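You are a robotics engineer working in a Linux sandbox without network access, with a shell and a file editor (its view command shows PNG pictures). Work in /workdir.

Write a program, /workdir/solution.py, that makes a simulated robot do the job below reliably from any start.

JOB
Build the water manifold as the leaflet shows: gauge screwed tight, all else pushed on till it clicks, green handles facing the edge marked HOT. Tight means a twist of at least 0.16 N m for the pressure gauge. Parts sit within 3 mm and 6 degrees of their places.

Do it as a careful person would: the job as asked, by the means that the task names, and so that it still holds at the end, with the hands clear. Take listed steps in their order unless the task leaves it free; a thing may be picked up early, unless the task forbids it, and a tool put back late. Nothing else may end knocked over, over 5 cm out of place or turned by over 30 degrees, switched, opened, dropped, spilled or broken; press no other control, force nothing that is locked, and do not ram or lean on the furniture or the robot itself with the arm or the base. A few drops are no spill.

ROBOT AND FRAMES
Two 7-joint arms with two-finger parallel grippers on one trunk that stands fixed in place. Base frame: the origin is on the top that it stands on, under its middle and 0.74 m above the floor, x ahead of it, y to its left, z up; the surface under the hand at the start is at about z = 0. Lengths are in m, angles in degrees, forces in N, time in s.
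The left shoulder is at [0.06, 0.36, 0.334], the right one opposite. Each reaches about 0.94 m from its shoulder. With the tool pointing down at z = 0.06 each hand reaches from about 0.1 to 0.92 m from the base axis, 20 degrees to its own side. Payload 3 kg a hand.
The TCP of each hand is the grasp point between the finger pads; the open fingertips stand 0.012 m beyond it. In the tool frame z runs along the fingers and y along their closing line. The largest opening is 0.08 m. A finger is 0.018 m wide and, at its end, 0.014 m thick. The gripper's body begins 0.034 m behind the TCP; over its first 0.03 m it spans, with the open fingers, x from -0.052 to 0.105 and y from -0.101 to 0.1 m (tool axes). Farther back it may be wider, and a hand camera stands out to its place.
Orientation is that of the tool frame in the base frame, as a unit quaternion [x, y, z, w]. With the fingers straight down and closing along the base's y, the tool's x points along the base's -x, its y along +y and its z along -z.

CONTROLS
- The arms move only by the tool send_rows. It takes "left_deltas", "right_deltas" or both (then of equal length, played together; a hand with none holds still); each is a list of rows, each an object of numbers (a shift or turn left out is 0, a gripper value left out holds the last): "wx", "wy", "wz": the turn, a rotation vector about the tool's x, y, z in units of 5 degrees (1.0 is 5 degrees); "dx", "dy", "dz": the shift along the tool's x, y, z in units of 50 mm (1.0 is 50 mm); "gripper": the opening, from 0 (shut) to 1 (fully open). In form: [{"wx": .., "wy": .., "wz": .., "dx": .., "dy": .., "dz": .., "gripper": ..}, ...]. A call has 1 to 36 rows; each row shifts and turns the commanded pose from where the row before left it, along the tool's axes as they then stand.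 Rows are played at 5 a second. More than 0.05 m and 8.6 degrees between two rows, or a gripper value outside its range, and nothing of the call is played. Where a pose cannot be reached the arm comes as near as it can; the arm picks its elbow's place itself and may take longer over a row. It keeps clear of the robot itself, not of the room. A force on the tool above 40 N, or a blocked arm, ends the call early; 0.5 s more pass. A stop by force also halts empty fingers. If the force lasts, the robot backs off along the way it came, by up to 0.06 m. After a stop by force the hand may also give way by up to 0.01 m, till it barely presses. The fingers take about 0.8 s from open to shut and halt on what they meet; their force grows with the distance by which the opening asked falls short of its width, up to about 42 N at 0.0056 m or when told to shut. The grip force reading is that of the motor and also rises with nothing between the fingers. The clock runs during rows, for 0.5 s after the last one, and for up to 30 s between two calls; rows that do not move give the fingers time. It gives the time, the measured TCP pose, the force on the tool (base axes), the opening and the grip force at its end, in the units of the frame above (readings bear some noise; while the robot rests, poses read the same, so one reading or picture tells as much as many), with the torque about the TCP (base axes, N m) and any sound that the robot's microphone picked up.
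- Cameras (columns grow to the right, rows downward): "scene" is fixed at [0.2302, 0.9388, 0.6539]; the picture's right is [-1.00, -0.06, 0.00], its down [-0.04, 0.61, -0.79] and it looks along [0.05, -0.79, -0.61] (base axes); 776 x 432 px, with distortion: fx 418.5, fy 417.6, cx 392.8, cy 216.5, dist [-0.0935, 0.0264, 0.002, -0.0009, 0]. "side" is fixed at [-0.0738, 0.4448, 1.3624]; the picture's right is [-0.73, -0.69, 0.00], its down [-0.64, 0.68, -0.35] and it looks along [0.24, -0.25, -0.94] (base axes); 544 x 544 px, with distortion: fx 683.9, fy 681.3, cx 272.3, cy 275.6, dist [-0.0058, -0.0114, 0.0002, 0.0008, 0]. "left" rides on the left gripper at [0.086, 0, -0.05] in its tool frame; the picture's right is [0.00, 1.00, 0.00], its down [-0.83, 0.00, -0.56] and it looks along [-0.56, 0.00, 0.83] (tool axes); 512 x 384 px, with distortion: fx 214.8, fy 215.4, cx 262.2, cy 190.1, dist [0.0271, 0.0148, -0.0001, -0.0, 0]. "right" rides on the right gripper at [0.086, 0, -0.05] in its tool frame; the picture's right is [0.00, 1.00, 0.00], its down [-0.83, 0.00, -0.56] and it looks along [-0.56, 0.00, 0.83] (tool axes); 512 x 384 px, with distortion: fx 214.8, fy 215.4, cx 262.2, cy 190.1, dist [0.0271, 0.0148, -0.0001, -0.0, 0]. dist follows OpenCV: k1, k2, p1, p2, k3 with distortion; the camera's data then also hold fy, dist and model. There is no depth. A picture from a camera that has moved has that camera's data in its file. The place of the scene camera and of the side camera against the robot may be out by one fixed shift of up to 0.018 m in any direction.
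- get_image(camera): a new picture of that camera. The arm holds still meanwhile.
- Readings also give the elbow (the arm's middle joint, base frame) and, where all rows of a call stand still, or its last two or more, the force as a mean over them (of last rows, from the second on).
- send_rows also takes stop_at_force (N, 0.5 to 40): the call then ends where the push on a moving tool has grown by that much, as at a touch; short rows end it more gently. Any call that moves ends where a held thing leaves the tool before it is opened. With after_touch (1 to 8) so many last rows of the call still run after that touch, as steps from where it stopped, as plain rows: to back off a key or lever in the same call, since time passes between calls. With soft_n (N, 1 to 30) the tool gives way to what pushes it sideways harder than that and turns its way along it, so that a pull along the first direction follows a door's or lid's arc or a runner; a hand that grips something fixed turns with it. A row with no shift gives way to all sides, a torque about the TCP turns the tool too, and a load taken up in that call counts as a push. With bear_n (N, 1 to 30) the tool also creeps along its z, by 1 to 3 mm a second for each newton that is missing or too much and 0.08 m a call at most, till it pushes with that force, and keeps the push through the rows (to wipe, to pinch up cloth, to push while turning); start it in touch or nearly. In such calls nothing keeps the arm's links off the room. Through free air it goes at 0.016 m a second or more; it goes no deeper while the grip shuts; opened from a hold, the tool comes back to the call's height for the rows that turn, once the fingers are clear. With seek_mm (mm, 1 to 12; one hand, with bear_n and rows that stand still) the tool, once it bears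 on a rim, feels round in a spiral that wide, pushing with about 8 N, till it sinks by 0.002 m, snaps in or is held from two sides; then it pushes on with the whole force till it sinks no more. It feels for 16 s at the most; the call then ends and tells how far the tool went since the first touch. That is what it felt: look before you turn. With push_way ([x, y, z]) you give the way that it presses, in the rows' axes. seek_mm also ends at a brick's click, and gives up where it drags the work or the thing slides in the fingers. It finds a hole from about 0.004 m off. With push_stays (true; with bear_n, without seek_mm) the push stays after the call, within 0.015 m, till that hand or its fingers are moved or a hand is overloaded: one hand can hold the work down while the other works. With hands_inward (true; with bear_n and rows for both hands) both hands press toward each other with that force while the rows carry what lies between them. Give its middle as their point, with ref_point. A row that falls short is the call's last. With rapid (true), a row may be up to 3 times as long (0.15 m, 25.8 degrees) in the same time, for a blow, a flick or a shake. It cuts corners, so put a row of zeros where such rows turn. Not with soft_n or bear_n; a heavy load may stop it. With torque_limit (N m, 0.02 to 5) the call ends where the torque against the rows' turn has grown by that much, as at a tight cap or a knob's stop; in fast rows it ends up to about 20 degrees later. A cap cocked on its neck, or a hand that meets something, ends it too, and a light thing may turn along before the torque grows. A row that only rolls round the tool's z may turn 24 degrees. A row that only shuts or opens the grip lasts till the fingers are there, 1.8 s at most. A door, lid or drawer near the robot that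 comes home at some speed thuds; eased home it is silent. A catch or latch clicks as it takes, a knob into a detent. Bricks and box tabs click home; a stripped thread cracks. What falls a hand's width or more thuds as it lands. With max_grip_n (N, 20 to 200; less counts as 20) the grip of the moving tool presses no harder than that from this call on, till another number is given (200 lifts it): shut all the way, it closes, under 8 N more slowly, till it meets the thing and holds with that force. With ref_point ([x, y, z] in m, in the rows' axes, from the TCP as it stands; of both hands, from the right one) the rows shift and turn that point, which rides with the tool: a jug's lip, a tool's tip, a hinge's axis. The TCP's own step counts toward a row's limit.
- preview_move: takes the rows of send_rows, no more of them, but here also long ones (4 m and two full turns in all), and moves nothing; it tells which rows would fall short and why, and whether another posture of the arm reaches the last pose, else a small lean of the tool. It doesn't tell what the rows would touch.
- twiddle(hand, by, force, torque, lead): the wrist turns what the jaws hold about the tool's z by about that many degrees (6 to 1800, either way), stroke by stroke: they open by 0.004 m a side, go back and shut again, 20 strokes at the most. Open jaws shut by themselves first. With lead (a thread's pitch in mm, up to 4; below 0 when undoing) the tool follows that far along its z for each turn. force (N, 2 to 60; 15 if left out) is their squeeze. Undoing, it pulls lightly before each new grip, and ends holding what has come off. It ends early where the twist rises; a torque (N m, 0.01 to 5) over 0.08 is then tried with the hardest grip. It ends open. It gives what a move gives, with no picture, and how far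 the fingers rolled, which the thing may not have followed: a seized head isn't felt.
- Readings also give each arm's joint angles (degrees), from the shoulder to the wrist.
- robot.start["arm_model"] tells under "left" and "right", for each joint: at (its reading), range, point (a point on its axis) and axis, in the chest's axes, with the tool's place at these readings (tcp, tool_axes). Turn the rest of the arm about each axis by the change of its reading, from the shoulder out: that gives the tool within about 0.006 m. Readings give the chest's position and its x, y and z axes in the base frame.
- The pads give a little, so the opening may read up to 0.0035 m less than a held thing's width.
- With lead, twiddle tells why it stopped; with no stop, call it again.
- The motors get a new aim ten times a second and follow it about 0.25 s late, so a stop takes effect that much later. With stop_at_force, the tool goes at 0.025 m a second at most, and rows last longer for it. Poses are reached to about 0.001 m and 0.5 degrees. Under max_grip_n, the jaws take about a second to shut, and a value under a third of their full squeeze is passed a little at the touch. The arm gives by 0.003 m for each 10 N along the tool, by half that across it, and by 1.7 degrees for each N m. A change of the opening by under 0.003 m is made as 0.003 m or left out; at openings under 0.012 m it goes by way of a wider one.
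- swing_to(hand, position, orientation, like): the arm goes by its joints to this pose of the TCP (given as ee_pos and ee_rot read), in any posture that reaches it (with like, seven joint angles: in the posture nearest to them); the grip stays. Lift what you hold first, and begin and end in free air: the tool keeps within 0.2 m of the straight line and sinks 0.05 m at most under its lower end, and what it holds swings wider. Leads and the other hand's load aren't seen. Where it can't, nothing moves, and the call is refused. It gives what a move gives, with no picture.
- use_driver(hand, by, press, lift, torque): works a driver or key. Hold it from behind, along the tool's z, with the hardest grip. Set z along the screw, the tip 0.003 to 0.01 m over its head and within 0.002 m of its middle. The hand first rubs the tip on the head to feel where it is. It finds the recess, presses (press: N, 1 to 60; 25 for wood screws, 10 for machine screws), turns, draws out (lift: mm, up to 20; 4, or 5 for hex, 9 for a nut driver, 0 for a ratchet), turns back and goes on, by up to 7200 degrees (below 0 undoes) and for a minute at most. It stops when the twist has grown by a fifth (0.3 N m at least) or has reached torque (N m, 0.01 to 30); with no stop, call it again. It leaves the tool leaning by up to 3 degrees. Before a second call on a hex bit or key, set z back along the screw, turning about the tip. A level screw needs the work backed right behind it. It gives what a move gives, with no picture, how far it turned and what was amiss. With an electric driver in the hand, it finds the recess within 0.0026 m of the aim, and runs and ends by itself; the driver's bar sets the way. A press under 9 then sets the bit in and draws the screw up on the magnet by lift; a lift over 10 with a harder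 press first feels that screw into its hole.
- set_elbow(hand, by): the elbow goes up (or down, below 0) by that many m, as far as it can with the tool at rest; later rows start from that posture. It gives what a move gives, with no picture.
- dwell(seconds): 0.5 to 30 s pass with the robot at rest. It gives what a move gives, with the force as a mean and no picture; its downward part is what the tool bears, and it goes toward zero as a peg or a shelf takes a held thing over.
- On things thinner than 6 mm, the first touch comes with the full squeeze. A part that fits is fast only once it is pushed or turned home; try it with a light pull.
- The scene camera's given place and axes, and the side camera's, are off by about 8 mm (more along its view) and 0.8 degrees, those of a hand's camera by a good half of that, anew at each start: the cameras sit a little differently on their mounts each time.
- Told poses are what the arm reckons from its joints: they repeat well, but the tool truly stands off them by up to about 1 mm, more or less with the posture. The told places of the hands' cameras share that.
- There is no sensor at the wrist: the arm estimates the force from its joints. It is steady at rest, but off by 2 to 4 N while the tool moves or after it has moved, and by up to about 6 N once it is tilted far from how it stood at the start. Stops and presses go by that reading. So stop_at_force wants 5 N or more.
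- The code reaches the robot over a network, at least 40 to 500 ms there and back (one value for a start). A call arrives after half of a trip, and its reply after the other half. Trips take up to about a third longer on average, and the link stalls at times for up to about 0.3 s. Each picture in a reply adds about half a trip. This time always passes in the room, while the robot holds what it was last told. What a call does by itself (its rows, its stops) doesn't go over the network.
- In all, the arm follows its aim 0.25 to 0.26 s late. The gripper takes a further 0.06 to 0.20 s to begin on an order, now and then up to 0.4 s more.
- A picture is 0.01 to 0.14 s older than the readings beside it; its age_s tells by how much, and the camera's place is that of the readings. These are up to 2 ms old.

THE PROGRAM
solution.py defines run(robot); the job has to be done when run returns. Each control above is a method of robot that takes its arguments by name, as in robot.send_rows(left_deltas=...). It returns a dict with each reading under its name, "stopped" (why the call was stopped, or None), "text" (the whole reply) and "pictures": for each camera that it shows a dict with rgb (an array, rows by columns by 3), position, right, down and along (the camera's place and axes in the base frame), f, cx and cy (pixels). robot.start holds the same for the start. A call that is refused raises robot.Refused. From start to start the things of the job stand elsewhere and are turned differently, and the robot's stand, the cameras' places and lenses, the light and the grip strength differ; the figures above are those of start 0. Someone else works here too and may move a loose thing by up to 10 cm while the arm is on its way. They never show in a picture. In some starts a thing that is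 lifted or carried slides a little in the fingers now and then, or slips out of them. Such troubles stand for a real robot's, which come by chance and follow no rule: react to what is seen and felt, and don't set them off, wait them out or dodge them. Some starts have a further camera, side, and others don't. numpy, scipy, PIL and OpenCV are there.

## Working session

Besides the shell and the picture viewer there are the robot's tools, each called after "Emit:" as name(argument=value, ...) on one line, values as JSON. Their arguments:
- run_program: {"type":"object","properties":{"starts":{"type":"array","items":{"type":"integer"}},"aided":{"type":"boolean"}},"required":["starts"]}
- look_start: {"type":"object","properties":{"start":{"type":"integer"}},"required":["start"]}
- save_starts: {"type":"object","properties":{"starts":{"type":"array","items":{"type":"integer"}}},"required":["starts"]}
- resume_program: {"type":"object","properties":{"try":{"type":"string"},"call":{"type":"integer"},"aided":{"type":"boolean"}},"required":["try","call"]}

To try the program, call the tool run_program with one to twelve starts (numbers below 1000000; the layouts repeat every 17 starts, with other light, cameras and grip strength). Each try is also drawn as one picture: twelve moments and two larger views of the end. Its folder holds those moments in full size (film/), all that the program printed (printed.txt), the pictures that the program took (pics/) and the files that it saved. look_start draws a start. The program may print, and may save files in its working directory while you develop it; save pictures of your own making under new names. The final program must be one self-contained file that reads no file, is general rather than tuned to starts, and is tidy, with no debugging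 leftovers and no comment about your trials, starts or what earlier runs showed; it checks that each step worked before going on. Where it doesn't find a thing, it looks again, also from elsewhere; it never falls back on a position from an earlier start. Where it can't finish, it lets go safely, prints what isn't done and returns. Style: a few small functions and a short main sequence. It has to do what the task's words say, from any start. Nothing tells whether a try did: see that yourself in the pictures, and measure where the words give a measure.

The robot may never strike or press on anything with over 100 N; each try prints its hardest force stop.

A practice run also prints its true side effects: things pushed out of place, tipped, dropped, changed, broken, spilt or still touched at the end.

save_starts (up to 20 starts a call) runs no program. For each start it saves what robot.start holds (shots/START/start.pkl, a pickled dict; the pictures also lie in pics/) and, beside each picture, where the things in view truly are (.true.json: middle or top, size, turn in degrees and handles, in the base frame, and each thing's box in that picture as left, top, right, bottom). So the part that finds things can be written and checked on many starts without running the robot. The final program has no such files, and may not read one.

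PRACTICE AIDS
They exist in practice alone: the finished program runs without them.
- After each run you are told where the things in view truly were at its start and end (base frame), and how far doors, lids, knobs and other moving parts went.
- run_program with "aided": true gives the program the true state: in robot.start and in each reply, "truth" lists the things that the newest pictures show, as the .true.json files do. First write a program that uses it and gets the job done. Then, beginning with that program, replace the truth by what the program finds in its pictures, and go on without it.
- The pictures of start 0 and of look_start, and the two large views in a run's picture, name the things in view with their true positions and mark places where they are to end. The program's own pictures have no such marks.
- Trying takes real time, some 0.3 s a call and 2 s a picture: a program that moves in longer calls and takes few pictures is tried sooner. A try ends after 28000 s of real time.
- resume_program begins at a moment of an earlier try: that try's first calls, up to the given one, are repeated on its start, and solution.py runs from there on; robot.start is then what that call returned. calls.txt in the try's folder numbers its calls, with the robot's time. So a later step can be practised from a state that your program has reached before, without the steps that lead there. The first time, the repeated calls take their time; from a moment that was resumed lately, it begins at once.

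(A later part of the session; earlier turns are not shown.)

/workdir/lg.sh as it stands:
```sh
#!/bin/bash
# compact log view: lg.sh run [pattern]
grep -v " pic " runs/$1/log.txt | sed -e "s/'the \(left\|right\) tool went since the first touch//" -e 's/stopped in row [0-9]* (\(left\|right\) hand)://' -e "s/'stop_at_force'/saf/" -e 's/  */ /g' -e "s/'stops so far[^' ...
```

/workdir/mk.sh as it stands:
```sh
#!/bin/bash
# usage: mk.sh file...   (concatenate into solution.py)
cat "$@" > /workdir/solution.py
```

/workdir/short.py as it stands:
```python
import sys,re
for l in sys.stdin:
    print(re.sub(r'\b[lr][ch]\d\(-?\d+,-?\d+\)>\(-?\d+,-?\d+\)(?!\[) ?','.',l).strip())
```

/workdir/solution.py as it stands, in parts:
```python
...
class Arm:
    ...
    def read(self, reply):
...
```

```bash
cd /workdir && (timeout 560 python tplan.py 2 0 5 6 7 8 10 | python short.py > p1.txt &) ; timeout 560 python tplan.py 2 11 12 13 14 15 16 | python short.py > p2.txt; sleep 15; cat p1.txt p2.txt | cut -c1-330
```

```text
11 73 ...STICK l red stub(30, 42) [193. 449.] >-15(30,45)t3f0.0c3.5 [222. 441.] lh6(70,15)>(-24,15)[4.5,2.8]
12 70 ..lh6(120,0)>(-13,0)[3.0,2.1] STICK l red stub(30, 42) [211. 472.] >-30(15,45)t3f0.0c3.3 [237. 457.] lh3(70,15)>(-9,15)[5.2,4.6]
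13 99 ...STICK l red stub(30, 30) [160. 459.] >105(15,45)t15f-0.0c3.8 [152. 488.] lh6(-110,-15)>(14,-15)[4.1,3.0]
14 92 ..lh6(120,-15)>(-13,-15)[3.0,2.6] STICK l blue stub(50, 15) [145. 455.] >15(105,45)t30f-0.0c7.7 [174. 463.] lh3(-100,-15)>(18,-15)[4.0,4.6]
15 58 ...STICK l red stub(30, 30) [170. 349.] >60(-60,60)t30f-0.2c8.7 >105(15,45)t15f-0.0c9.1 >105(15,45)t15f-0.0c10.0 >75(15,45)t15f0.1c7.5 [177. 462.] lh6(-100,-15)>(15,-15)[4.0,2.8]
16 61 ..lh6(120,0)>(-12,0)[3.1,2.1] STICK l red stub(30, 30) [169. 353.] >60(-60,60)t30f-0.2c8.8 >105(15,45)t15f-0.0c9.2 >105(15,45)t15f-0.0c10.0 >75(30,45)t15f0.2c7.5 [176. 466.] lh3(-100,-15)>(14,-15)[3.7,4.5]
```

```bash
cd /workdir && sleep 60; cat p1.txt | cut -c1-330; ./mk.sh src/[0-9]*.py; python -c "import ast;ast.parse(open('solution.py').read())"
```

```text
0 78 ..lh6(120,-15)>(1,-15)[3.1,2.6] STICK l red stub(30, 30) [167. 455.] >105(15,45)t15f-0.0c4.0 [159. 484.] lh3(-110,-15)>(2,-15)[4.1,4.6]
5 45 ...STICK l red stub(30, 30) [166. 399.] >60(0,60)t30f0.3c10.8 >90(0,45)t15f-0.0c6.4 [181. 455.] lh6(-170,-15)>(-1,-15)[4.3,2.5]
6 96 ..lh6(70,0)>(-9,0)[3.6,2.3] STICK l red stub(30, 42) [207. 459.] >-15(30,45)t3f0.0c3.4 [236. 451.] lh3(70,15)>(-21,15)[4.8,4.5]
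7 97 ..lh6(120,-15)>(3,-15)[2.9,2.6] STICK l red stub(30, 42) [201. 446.] >0(45,45)t3f0.0c3.4 [231. 446.] lh3(70,15)>(-10,15)[4.6,4.5]
8 97 ..lh6(110,0)>(-10,0)[4.0,2.2] STICK l red stub(30, 42) [212. 462.] >-15(30,45)t3f0.0c3.3 [241. 454.] lh3(70,15)>(-15,15)[4.8,4.5]
10 79 ..lh6(110,-15)>(0,-15)[3.0,2.6] STICK l red stub(30, 30) [160. 440.] >75(-15,60)t30f-0.0c5.9 [168. 469.] lh3(-100,-15)>(15,-15)[3.9,4.5]
```

Emit:
run_program(starts=[56,65,66,67], aided=true)

```text
start 56: the program ran to its end; ended at 1412 s after 784 calls; force stops 0; side effects: none; picture: runs/029_start56/film.png
truly, at the start (base frame, m): copper hammer arrestor middle [0.235, -0.195, 0.053], turned -98.0 degrees; green-handled valve middle [0.113, -0.026, 0.03], turned -91.0 degrees; red pipe stub middle [0.23, 0.58, 0.05], turned -90.0 degrees; brass end stop middle [0.166, 0.399, 0.015], turned -109.0 degrees; green-handled valve middle [0.152, -0.094, 0.03], turned -103.0 degrees; red pipe stub middle [0.285, 0.53, 0.05], turned -90.0 degrees; green-handled valve middle [0.272, -0.063, 0.03], turned -81.0 degrees; red pipe stub middle [0.34, 0.58, 0.05], turned -90.0 degrees; brass end stop middle [0.295, 0.461, 0.015], turned -45.0 degrees; copper hammer arrestor middle [0.3, -0.195, 0.053], turned -98.0 degrees; green-handled valve middle [0.269, -0.131, 0.03], turned -95.0 degrees; blue pipe stub middle [0.23, 0.53, 0.05], turned -90.0 degrees; green-handled valve middle [0.383, -0.062, 0.03], turned -102.0 degrees; blue pipe stub middle [0.285, 0.58, 0.05], turned -90.0 degrees; green-handled valve middle [0.444, -0.121, 0.03], turned -94.0 degrees; blue pipe stub middle [0.34, 0.53, 0.05], turned -90.0 degrees
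truly, at the end (base frame, m): copper hammer arrestor middle [0.267, 0.335, 0.113], turned -113.0 degrees; green-handled valve middle [0.357, 0.161, 0.09], turned -93.0 degrees; red pipe stub middle [0.267, 0.162, 0.15], turned -119.0 degrees; brass end stop middle [0.267, 0.045, 0.075], turned 62.0 degrees; green-handled valve middle [0.261, 0.161, 0.09], turned -91.0 degrees; red pipe stub middle [0.267, 0.277, 0.15], turned -120.0 degrees; green-handled valve middle [0.261, 0.103, 0.09], turned -89.0 degrees; red pipe stub middle [0.267, 0.104, 0.15], turned -147.0 degrees; brass end stop middle [0.267, 0.219, 0.075], turned 76.0 degrees; copper hammer arrestor middle [0.363, 0.335, 0.113], turned -98.0 degrees; green-handled valve middle [0.261, 0.277, 0.09], turned -87.0 degrees; blue pipe stub middle [0.363, 0.161, 0.15], turned -135.0 degrees; green-handled valve middle [0.357, 0.219, 0.09], turned -88.0 degrees; blue pipe stub middle [0.363, 0.22, 0.15], turned -150.0 degrees; green-handled valve middle [0.358, 0.277, 0.09], turned -91.0 degrees; blue pipe stub middle [0.364, 0.277, 0.15], turned -120.0 degrees
Setback: the red stub does not go into its rack
Setback: the red stub is not where it was
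Not done: nothing

start 65: the program ran to its end; ended at 1136 s after 650 calls; force stops 0; side effects: none; picture: runs/029_start65/film.png
truly, at the start (base frame, m): copper hammer arrestor middle [0.235, -0.195, 0.053], turned -98.0 degrees; green-handled valve middle [0.126, -0.035, 0.03], turned -72.0 degrees; red pipe stub middle [0.23, 0.58, 0.05], turned -90.0 degrees; brass end stop middle [0.146, 0.455, 0.015], turned -58.0 degrees; green-handled valve middle [0.191, -0.073, 0.03], turned -99.0 degrees; red pipe stub middle [0.285, 0.53, 0.05], turned -90.0 degrees; green-handled valve middle [0.291, -0.062, 0.03], turned -83.0 degrees; red pipe stub middle [0.34, 0.58, 0.05], turned -90.0 degrees; brass end stop middle [0.265, 0.451, 0.015], turned -77.0 degrees; copper hammer arrestor middle [0.3, -0.195, 0.053], turned -98.0 degrees; green-handled valve middle [0.282, -0.125, 0.03], turned -105.0 degrees; blue pipe stub middle [0.23, 0.53, 0.05], turned -90.0 degrees; green-handled valve middle [0.429, -0.086, 0.03], turned -122.0 degrees; blue pipe stub middle [0.285, 0.58, 0.05], turned -90.0 degrees; green-handled valve middle [0.45, -0.028, 0.03], turned -63.0 degrees; blue pipe stub middle [0.34, 0.53, 0.05], turned -90.0 degrees
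truly, at the end (base frame, m): copper hammer arrestor middle [0.267, 0.335, 0.113], turned -113.0 degrees; green-handled valve middle [0.261, 0.277, 0.09], turned -88.0 degrees; red pipe stub middle [0.267, 0.103, 0.15], turned -135.0 degrees; brass end stop middle [0.267, 0.219, 0.075], turned 43.0 degrees; green-handled valve middle [0.357, 0.219, 0.09], turned -91.0 degrees; red pipe stub middle [0.267, 0.161, 0.15], turned -120.0 degrees; green-handled valve middle [0.261, 0.161, 0.09], turned -92.0 degrees; red pipe stub middle [0.267, 0.277, 0.15], turned -120.0 degrees; brass end stop middle [0.267, 0.045, 0.075], turned 149.0 degrees; copper hammer arrestor middle [0.363, 0.335, 0.113], turned -99.0 degrees; green-handled valve middle [0.261, 0.103, 0.09], turned -87.0 degrees; blue pipe stub middle [0.363, 0.161, 0.15], turned -135.0 degrees; green-handled valve middle [0.357, 0.277, 0.09], turned -91.0 degrees; blue pipe stub middle [0.363, 0.219, 0.15], turned -150.0 degrees; green-handled valve middle [0.357, 0.161, 0.09], turned -90.0 degrees; blue pipe stub middle [0.363, 0.278, 0.15], turned -160.0 degrees
Not done: nothing

start 66: the program ran to its end; ended at 1372 s after 781 calls; force stops 1, the hardest at 48 N; side effects: none; picture: runs/029_start66/film.png
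truly, at the start (base frame, m): copper hammer arrestor middle [0.235, -0.195, 0.053], turned -98.0 degrees; green-handled valve middle [0.164, 0.002, 0.03], turned -85.0 degrees; red pipe stub middle [0.23, 0.58, 0.05], turned -90.0 degrees; brass end stop middle [0.17, 0.349, 0.015], turned -100.0 degrees; green-handled valve middle [0.223, -0.103, 0.03], turned -98.0 degrees; red pipe stub middle [0.285, 0.53, 0.05], turned -90.0 degrees; green-handled valve middle [0.265, -0.049, 0.03], turned -78.0 degrees; red pipe stub middle [0.34, 0.58, 0.05], turned -90.0 degrees; brass end stop middle [0.416, 0.477, 0.015], turned -66.0 degrees; copper hammer arrestor middle [0.3, -0.195, 0.053], turned -98.0 degrees; green-handled valve middle [0.172, -0.052, 0.03], turned -79.0 degrees; blue pipe stub middle [0.23, 0.53, 0.05], turned -90.0 degrees; green-handled valve middle [0.326, -0.072, 0.03], turned -95.0 degrees; blue pipe stub middle [0.285, 0.58, 0.05], turned -90.0 degrees; green-handled valve middle [0.369, -0.122, 0.03], turned -102.0 degrees; blue pipe stub middle [0.34, 0.53, 0.05], turned -90.0 degrees
truly, at the end (base frame, m): copper hammer arrestor middle [0.267, 0.335, 0.113], turned -113.0 degrees; green-handled valve middle [0.261, 0.277, 0.09], turned -90.0 degrees; red pipe stub middle [0.267, 0.103, 0.15], turned -135.0 degrees; brass end stop middle [0.267, 0.045, 0.075], turned 31.0 degrees; green-handled valve middle [0.261, 0.103, 0.09], turned -92.0 degrees; red pipe stub middle [0.267, 0.161, 0.15], turned -120.0 degrees; green-handled valve middle [0.261, 0.161, 0.09], turned -90.0 degrees; red pipe stub middle [0.267, 0.276, 0.15], turned -151.0 degrees; brass end stop middle [0.363, 0.103, 0.075], turned -36.0 degrees; copper hammer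 arrestor middle [0.363, 0.335, 0.113], turned -98.0 degrees; green-handled valve middle [0.357, 0.161, 0.09], turned -91.0 degrees; blue pipe stub middle [0.363, 0.161, 0.15], turned -135.0 degrees; green-handled valve middle [0.357, 0.219, 0.09], turned -92.0 degrees; blue pipe stub middle [0.364, 0.219, 0.15], turned -151.0 degrees; green-handled valve middle [0.357, 0.277, 0.09], turned -93.0 degrees; blue pipe stub middle [0.363, 0.277, 0.15], turned -120.0 degrees
Setback: the left arm was stopped on its way
Setback: the red stub does not go into its rack
Not done: nothing

start 67: the program ran to its end; ended at 1439 s after 727 calls; force stops 0; side effects: none; picture: runs/029_start67/film.png
truly, at the start (base frame, m): copper hammer arrestor middle [0.235, -0.195, 0.053], turned -98.0 degrees; green-handled valve middle [0.166, -0.006, 0.03], turned -98.0 degrees; red pipe stub middle [0.23, 0.58, 0.05], turned -90.0 degrees; brass end stop middle [0.169, 0.353, 0.015], turned -99.0 degrees; green-handled valve middle [0.149, -0.087, 0.03], turned -96.0 degrees; red pipe stub middle [0.285, 0.53, 0.05], turned -90.0 degrees; green-handled valve middle [0.218, -0.074, 0.03], turned -109.0 degrees; red pipe stub middle [0.34, 0.58, 0.05], turned -90.0 degrees; brass end stop middle [0.275, 0.45, 0.015], turned -48.0 degrees; copper hammer arrestor middle [0.3, -0.195, 0.053], turned -98.0 degrees; green-handled valve middle [0.286, -0.083, 0.03], turned -114.0 degrees; blue pipe stub middle [0.23, 0.53, 0.05], turned -90.0 degrees; green-handled valve middle [0.404, -0.054, 0.03], turned -94.0 degrees; blue pipe stub middle [0.285, 0.58, 0.05], turned -90.0 degrees; green-handled valve middle [0.401, -0.118, 0.03], turned -73.0 degrees;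 blue pipe stub middle [0.34, 0.53, 0.05], turned -90.0 degrees
truly, at the end (base frame, m): copper hammer arrestor middle [0.267, 0.335, 0.113], turned -113.0 degrees; green-handled valve middle [0.261, 0.161, 0.09], turned -92.0 degrees; red pipe stub middle [0.267, 0.103, 0.15], turned -135.0 degrees; brass end stop middle [0.267, 0.219, 0.075], turned 145.0 degrees; green-handled valve middle [0.261, 0.277, 0.09], turned -90.0 degrees; red pipe stub middle [0.267, 0.162, 0.15], turned -120.0 degrees; green-handled valve middle [0.261, 0.103, 0.09], turned -88.0 degrees; red pipe stub middle [0.267, 0.277, 0.15], turned -111.0 degrees; brass end stop middle [0.267, 0.045, 0.076], turned 177.0 degrees; copper hammer arrestor middle [0.363, 0.335, 0.113], turned -99.0 degrees; green-handled valve middle [0.357, 0.219, 0.09], turned -90.0 degrees; blue pipe stub middle [0.363, 0.161, 0.15], turned -135.0 degrees; green-handled valve middle [0.357, 0.161, 0.09], turned -92.0 degrees; blue pipe stub middle [0.362, 0.22, 0.15], turned -151.0 degrees; green-handled valve middle [0.357, 0.277, 0.09], turned -87.0 degrees; blue pipe stub middle [0.363, 0.278, 0.15], turned -150.0 degrees
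Not done: nothing
```

```bash
cd /workdir; ./lg.sh 029_start66 . 200 | sed -n '/## stick/,/## put down/p' | grep -v "^## shift" | head -90
```

```text
## stick left red stub
147 send l g0.40 t373 [266.5 218.8 132.2] F [ 3.1 -2.2 -0.4] w 0.032 0.1 
## hover red stub 0.363 [0.339 0.58 0. ] | est [338.8 579.1 0. ] 90.0 true ipe stub [340. 580. 50.] -90.0 0
151 send l t378 [338.8 578.8 140.1] F [ 3.6 -2.2 2. ] w 0.032 0.0 
152 send l {saf: 12} t381 [338.8 578.9 85.1] F [ 3. -0.7 3.7] w 0.032 0.1 
153 send l g0.00 t382 [338.7 578.9 85.1] F [ 3. -0.7 3.8] w 0.015 42.3 
154 send l {saf: 12} t385 [338.7 578.6 139.9] F [ 2.9 0.3 -0.8] w 0.0147 42.4 
162 swin l t395 [196.7 287.4 218.1] F [ 4.1 0.6 -2.2] w 0.015 41.9 ['stopped (left hand): the force on the tool passed its limit at 48 N (the readings are from after the stop)']
## TROUBLE the left arm was stopped on its way 
## load red stub SLID TRUE [ -3.1 0.6 -15.4] tilt 6
## load red stub TRUE [-2.9 -1. 1.3] tilt 6
## put down [0.339 0.579 0. ] 0.077
## stick left red stub
187 send l g0.40 t479 [462.7 580.2 170.6] F [ 2.2 -0.1 -0.4] w 0.0317 0.0 
## hover red stub 0.386 [0.454 0.58 0. ] | est [454.5 579.8 0. ] 90.0 true ipe stub [456. 581. 50.] -101.0 0
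190 send l t482 [454.5 579.9 139.9] F [ 4. -0.7 2. ] w 0.0317 0.1 
191 send l {saf: 12} t484 [454.3 579.7 85.2] F [ 3.2 -0.5 2.5] w 0.0317 0.0 
192 send l g0.00 t486 [454.3 579.6 85.2] F [ 3.2 -0.6 2.7] w 0.015 42.2 
193 send l {saf: 12} t488 [454.2 579.8 140.1] F [ 2.5 -1.8 0.5] w 0.015 41.7 
## TREE 8
## OFF left [-35. -3. 33. 144. 27. 79. -19.] [ 12. 0. -12. 0. -0. -0. 0.]
## load red stub TRUE [ 1.3 -0.2 -0. ] tilt 15
205 send l {saf: 12} t505 [188.4 317. 88.8] F [ 2.5 -1.2 1.1] w 0.015 42.1 
206 send l {saf: 12} t508 [188.8 352.1 88.4] F [ 3.7 -1.7 0. ] w 0.015 41.5 
207 send l t508 [188.8 347.8 88.6] F [ 3.6 0.2 -0.8] w 0.015 41.7 
208 send l {saf: 24} t511 [188.9 347.4 138.9] F [ 4.2 -0.2 -1.1] w 0.015 42.5 
## TREE 22
## followed [0.169 0.378 0. ] 0.399 | est [167.3 377.3 0. ] 90.0 true end stop [168. 378. 15.] -100.0 0
## TREE 11
## load red stub TRUE [1.6 0.3 0.6] tilt 15
221 send l {saf: 12} t534 [187.5 351.4 88.5] F [ 2.1 -0.4 2.6] w 0.015 41.7 
222 send l {saf: 12} t537 [187.6 386.3 88.2] F [ 3.9 -2.4 0.8] w 0.015 42.0 
223 send l t538 [187.2 382.5 88.1] F [ 4.3 -1. -0.3] w 0.015 42.0 
224 send l {saf: 24} t540 [187.7 381.9 139. ] F [ 2.6 -0.7 -0.3] w 0.015 41.9 
## TREE 15
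## followed [0.167 0.407 0. ] 0.44 | est [166.4 407.3 0. ] 90.0 true end stop [167. 407. 15.] -100.0 0
## TREE 49
## load red stub TRUE [ 1.9 0.6 -0.2] tilt 15
241 send l {saf: 12} t567 [186.5 380.6 88.4] F [ 4.4 -1. 1.6] w 0.015 42.1 
242 send l {saf: 12} t570 [186.8 416.1 88.3] F [ 2.8 -0.8 0.4] w 0.015 42.5 
243 send l t571 [186.8 412. 88.2] F [2.7 1.7 0.5] w 0.015 42.0 
244 send l {saf: 24} t574 [186.7 411.6 138. ] F [ 2.6 -2.9 -1.5] w 0.015 42.0 
## TREE 7
## followed [0.166 0.437 0. ] 0.373 | est [165.4 437.1 0. ] 90.0 true end stop [166. 438. 15.] -100.0 0
## load red stub TRUE [ 1.6 -0. -0.5] tilt 30
262 send l {saf: 12} t607 [197.2 401.7 81.5] F [ 3.8 -0.7 2.1] w 0.015 41.6 
263 send l {saf: 12} t610 [206.5 435.7 81.9] F [ 3.6 -1.2 0.1] w 0.015 42.5 
264 send l t611 [205.1 431.5 81.9] F [5. 0.6 0.7] w 0.015 41.6 
265 send l {saf: 24} t613 [205. 431.7 132.2] F [ 4. 0.9 -1.1] w 0.015 42.3 
## TREE 2
## followed [0.173 0.466 0. ] 0.438 | est [171.1 466.8 0. ] 90.0 true end stop [172. 467. 15.] -89.0 0
## load red stub TRUE [ 0.9 -0.2 0.2] tilt 0
## put down [0.463 0.48 0. ] 0.075
```

```bash
cd /workdir && grep -n "" runs/029_start66/log.txt | sed -n '/^[0-9]*:154 send/,/^[0-9]*:187 send/p' | cut -c1-230; sed -n 153,166p runs/029_start66/calls.txt | cut -c1-330; ./lg.sh 029_start56 . 200 | sed -n '/## put down/,/## fit/p' | grep -v "^## shift" | head -50
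```

```text
94:154 send l {'stop_at_force': 12}  t385 [338.7 578.6 139.9] F [ 2.9  0.3 -0.8] w 0.0147 42.4 
95:162 swin l   t395 [196.7 287.4 218.1] F [ 4.1  0.6 -2.2] w 0.015 41.9 ['stopped (left hand): the force on the tool passed its limit at 48 N (the readings are from after the stop)']
96:## TROUBLE the left arm was stopped on its way 
97:169 pic 25 left
98:## shift red stub 16.5 0.0 0.428
99:## load red stub SLID TRUE [ -3.1   0.6 -15.4]  tilt 6
100:173 pic 26 left
101:## shift red stub -1.5 0.0 0.428
102:## load red stub  TRUE [-2.9 -1.   1.3]  tilt 6
103:## put down [0.339 0.579 0.   ] 0.077
104:174 send l {'stop_at_force': 12}  t412 [338.6 579.4 131.5] F [ 2.6 -0.2  0.4] w 0.0147 42.5 
105:175 send l {'stop_at_force': 6}  t414 [338.8 579.4 122.6] F [ 1.8 -1.5  1.8] w 0.0147 41.9 ['stopped in row 6 (left hand): FORCE']
106:176 send l {'bear_n': 8, 'seek_mm': 4}  t431 [338.5 578.9 122.3] F [3.7 0.4 9.3] w 0.0147 42.2 ['the left tool went since the first touch: [-0.0006, -0.0007, -0.0002]']
107:## TROUBLE the red stub does not go into its rack 
108:177 send l {'stop_at_force': 24}  t433 [338.  578.2 169.2] F [ 2.6 -1.3  0.7] w 0.0147 42.1 
109:181 pic 27 left
110:## shift red stub -0.5 0.0 0.431
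111:## load red stub  TRUE [-3.1  0.4  1.4]  tilt 5
112:## put down [0.463 0.58  0.   ] 0.077
113:182 send l {'stop_at_force': 12}  t441 [463.2 580.4 111.4] F [2.5 0.  2.2] w 0.0147 42.0 
114:183 send l {'stop_at_force': 6}  t443 [463.5 580.4 100.9] F [ 2.8 -0.5  3.9] w 0.0147 42.1 ['stopped in row 7 (left hand): FORCE']
115:184 send l  g0.40 t444 [463.5 580.4 100.9] F [ 2.8 -0.6  3.3] w 0.0317 0.0 
116:185 send l {'stop_at_force': 24}  t448 [462.7 580.2 170.9] F [ 2.2  0.  -0.4] w 0.0317 0.1 
117:186 pic 28 left
118:## followed [0.463 0.58  0.   ] 0.386 | est [454.5 580.    0. ] 90.0 true ipe stub [456. 581.  50.] -101.0 0
119:## stick left red stub
120:187 send l  g0.40 t479 [462.7 580.2 170.6] F [ 2.2 -0.1 -0.4] w 0.0317 0.0 
153 382.3 s send_rows
154 385.2 s send_rows
155 387.1 s swing_to
156 388.2 s swing_to
157 389.4 s swing_to
158 390.6 s swing_to
159 391.7 s swing_to
160 392.9 s swing_to
161 394.0 s swing_to
162 395.2 s swing_to
163 397.0 s swing_to
164 398.4 s swing_to
165 399.8 s swing_to
166 401.2 s swing_to
## put down [0.339 0.581 0. ] 0.077
204 send l {saf: 12} t473 [338.7 580.8 120.3] F [1.5 0.8 2.8] w 0.015 38.7 
205 send l {saf: 6} t476 [338.9 580.9 105.7] F [2.1 1.6 1.8] w 0.015 38.7 [' FORCE']
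206 send l {'bear_n': 8, 'seek_mm': 4} t492 [339.3 581.3 104.6] F [4.3 0.8 8.8] w 0.015 39.1 [: [0.0001, 0.0001, -0.0011]']
## TROUBLE the red stub does not go into its rack 
207 send l {saf: 24} t495 [338. 580.7 151.5] F [0.5 0.4 0.3] w 0.015 38.3 
## load red stub TRUE [8.2 6.1 7.2] tilt 17
## put down [0.464 0.582 0. ] 0.077
212 send l {saf: 12} t504 [463.9 581.7 100.2] F [0.3 1.1 2.2] w 0.015 38.7 
213 send l {saf: 6} t506 [463.9 581.7 82.8] F [0.1 0. 2. ] w 0.015 38.9 [' FORCE']
214 send l g0.40 t508 [463.9 581.6 82.7] F [0.3 0. 1.2] w 0.032 0.2 
215 send l {saf: 24} t511 [463.5 581.9 152.4] F [-1. 0.4 0.5] w 0.032 0.0 
## followed [0.464 0.582 0. ] 0.288 | est [457.1 572.3 0. ] 90.0 true ipe stub [444. 560. 8.] -47.0 90
## followed [0.464 0.582 0. ] 0.224 | est [466.5 582.4 0. ] 90.0 true ipe stub [444. 560. 8.] -47.0 90
## followed [0.464 0.582 0. ] 0.239 | est [461.2 573.3 0. ] 90.0 true ipe stub [444. 560. 8.] -47.0 90
## followed [0.464 0.582 0. ] 0.217 | est [468.6 579.5 0. ] 90.0 true ipe stub [444. 560. 8.] -47.0 90
## TROUBLE the red stub is not where it was 
## frames red stub 16395
## rough red stub 0.62 [0.206 0.572 0.058] 17.239
## TREE 33
## frames red stub 1337
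## odd [('ipe stub', [0.444, 0.56, 0.008], -47.0, 90)]
## rough red stub 0.571 [0.444 0.562 0.007] 91.265
## TREE 44
## frames red stub 2212
## found red stub 0.543 mid [497.5 563.6 7.4] axis [0.98 0.22 0.02] x [ 0.02 0. -1. ]
## found red stub 0.537 mid [497.9 563.6 7.5] axis [0.98 0.22 0. ] x [ 0. -0. -1.]
## found red stub 0.437 mid [491.6 562.3 7.7] axis [0.98 0.21 0.01] x [ 0.01 0. -1. ]
## found red stub 0.387 mid [481.9 560.3 7.6] axis [-0.98 -0.21 -0.02] x [ 0.02 0.01 -1. ]
## odd [('ipe stub', [0.498, 0.562, 0.008], 102.0, 90)]
## stick left red stub
256 send l g0.40 t624 [435.9 586.9 94.6] F [ 0.2 -1. 0. ] w 0.032 0.1 
## OFF left [ -8. -3. -33. 153. -10. 42. 43.] [-13. 0. 13. 0. 1. -0. -1.]
## hover red stub 0.352 [0.23 0.581 0. ] | est [229.1 580.7 0. ] 90.0 true ipe stub [230. 580. 50.] -90.0 0
260 send l t629 [229.3 580.7 139.7] F [0.1 0.4 1.8] w 0.032 0.0 
261 send l {saf: 12} t632 [229.1 580.7 84.9] F [ 0.7 -0.6 0.4] w 0.032 0.1 
262 send l g0.00 t633 [229. 580.6 84.9] F [ 0.8 -0.6 0.4] w 0.015 39.4 
263 send l {saf: 12} t636 [229.9 580.5 140.3] F [ 0.2 -0.1 -0.9] w 0.015 38.9 
## load red stub TRUE [ 0.2 -0.7 0.2] tilt 15
270 send l {saf: 12} t648 [190.2 427. 87.9] F [2.8 0.2 1.7] w 0.015 39.1 
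271 send l {saf: 12} t651 [180.8 461.1 87.7] F [ 1.6 0.7 -1.2] w 0.015 38.7 
272 send l t652 [182.1 456.7 87.6] F [ 0.8 1.5 -0.5] w 0.015 38.6 
273 send l {saf: 24} t654 [182.1 456.5 138.4] F [-0.6 0.2 -1.5] w 0.015 39.5 
## followed [0.157 0.475 0. ] 0.416 | est [154.9 476.6 0. ] 90.0 true end stop [155. 475. 15.] -58.0 0
## load red stub TRUE [ 0.7 -0.9 0.4] tilt 0
## put down [0.229 0.581 0. ] 0.202
284 send l {saf: 12} t668 [229. 580.4 114.8] F [2.7 0.8 2.3] w 0.015 39.2 
285 send l {saf: 6} t672 [229.7 580.8 84.9] F [2. 0.2 3.5] w 0.015 39.3 [' FORCE']
286 send l g0.40 t673 [229.6 580.8 84.8] F [1.9 0.3 2.6] w 0.032 0.1 
287 send l {saf: 24} t677 [230.2 580.5 154.3] F [ 0.7 0.2 -0.8] w 0.032 0.0 
```

```bash
cd /workdir && ./lg.sh 029_start56 . 200 | sed -n '/## stick/,/## put down/p' | head -32; grep -E " pic (2[5-9]|3[0-4]) " runs/029_start56/log.txt | tr '\n' ';'; ls runs/029_start56/pics | sed -n '50,76p' | grep png | tr '\n' ' '
```

```text
## stick left red stub
136 send l g0.40 t361 [290.4 734.3 365.6] F [0.7 0.7 0. ] w 0.032 0.0 
## hover red stub 0.338 [0.34 0.581 0. ] | est [338.9 580.6 0. ] 90.0 true ipe stub [340. 580. 50.] -90.0 0
144 send l t371 [339.3 581.1 139.7] F [0.2 2.3 0.8] w 0.032 0.0 
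145 send l {saf: 12} t374 [339. 580.3 84.8] F [-0.7 0.4 2.2] w 0.032 0.1 
146 send l g0.00 t375 [338.9 580.3 84.8] F [-0.6 0.4 2.2] w 0.0154 39.4 
147 send l {saf: 12} t378 [339. 580.7 139.8] F [ 1.4 0.8 -1.4] w 0.015 39.5 
## TREE 2
## OFF left [-33. -2. 5. 142. -6. 66. 1.] [ 14. -0. -14. 0. -1. 0. 1.]
## shift red stub 5.5 0.0 0.331
## load red stub SLID TRUE [ 7.8 0.6 -2.7] tilt 17
## shift red stub -0.5 0.0 0.316
## load red stub TRUE [10.6 0.6 1.3] tilt 17
158 send l {saf: 12} t393 [184.9 377. 86. ] F [ 1.9 -0.9 1.2] w 0.015 39.0 
159 send l {saf: 12} t396 [202.6 406.5 86.2] F [ 0.8 -0.4 -1.7] w 0.015 39.1 
160 send l t397 [200.9 403.5 86.2] F [ 0.8 0.2 -2.1] w 0.015 39.2 
161 send l {saf: 24} t399 [200.5 403.4 136.6] F [-0.1 -1. -0.6] w 0.015 39.3 
## followed [0.181 0.425 0. ] 0.394 | est [165.7 424.2 0. ] 90.0 true end stop [166. 423. 15.] -87.0 0
## TREE 2
## shift red stub 0.5 0.0 0.326
## load red stub TRUE [10.2 -2.4 1.6] tilt 17
177 send l {saf: 12} t425 [184.4 393.1 86.4] F [-0.5 -1.9 -1.3] w 0.015 39.2 
178 send l {saf: 12} t428 [202.8 423.3 86. ] F [ 0.7 -0.5 -0.3] w 0.015 38.6 
179 send l t429 [200.5 419.8 86. ] F [ 1.4 0.2 -0.1] w 0.015 39.0 
180 send l {saf: 24} t432 [200.2 419.4 136.1] F [ 0.2 -1.3 -2.8] w 0.015 39.2 
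## followed [0.181 0.45 0. ] 0.418 | est [166.1 446. 0. ] 90.0 true end stop [167. 445. 15.] -67.0 0
## shift red stub -0.5 0.0 0.303
## load red stub TRUE [10.1 2.4 4.7] tilt 1
190 send l {saf: 12} t454 [193.8 426.6 93.5] F [1.4 0.3 2.3] w 0.015 39.2 
191 send l {saf: 12} t458 [185.2 460.3 93. ] F [ 0.6 -1.7 1.5] w 0.015 39.1 
192 send l t458 [186.4 456.8 92.8] F [ 0.7 -0.4 1.6] w 0.015 39.0 
193 send l {saf: 24} t461 [185.4 456.2 143.3] F [ 1.7 -0.5 0.2] w 0.015 39.1 
155 pic 25 left;157 pic 26 left;162 pic 27 left;168 pic 28 left;176 pic 29 left;181 pic 30 left;185 pic 31 left;189 pic 32 left;194 pic 33 left;197 pic 34 left;111_left.png 134_right.png 148_right.png 168_left.png 181_left.png 183_left.png 188_left.png 195_left.png 203_left.png 209_left.png 213_left.png 218_left.png 223_left.png 226_left.png 
```

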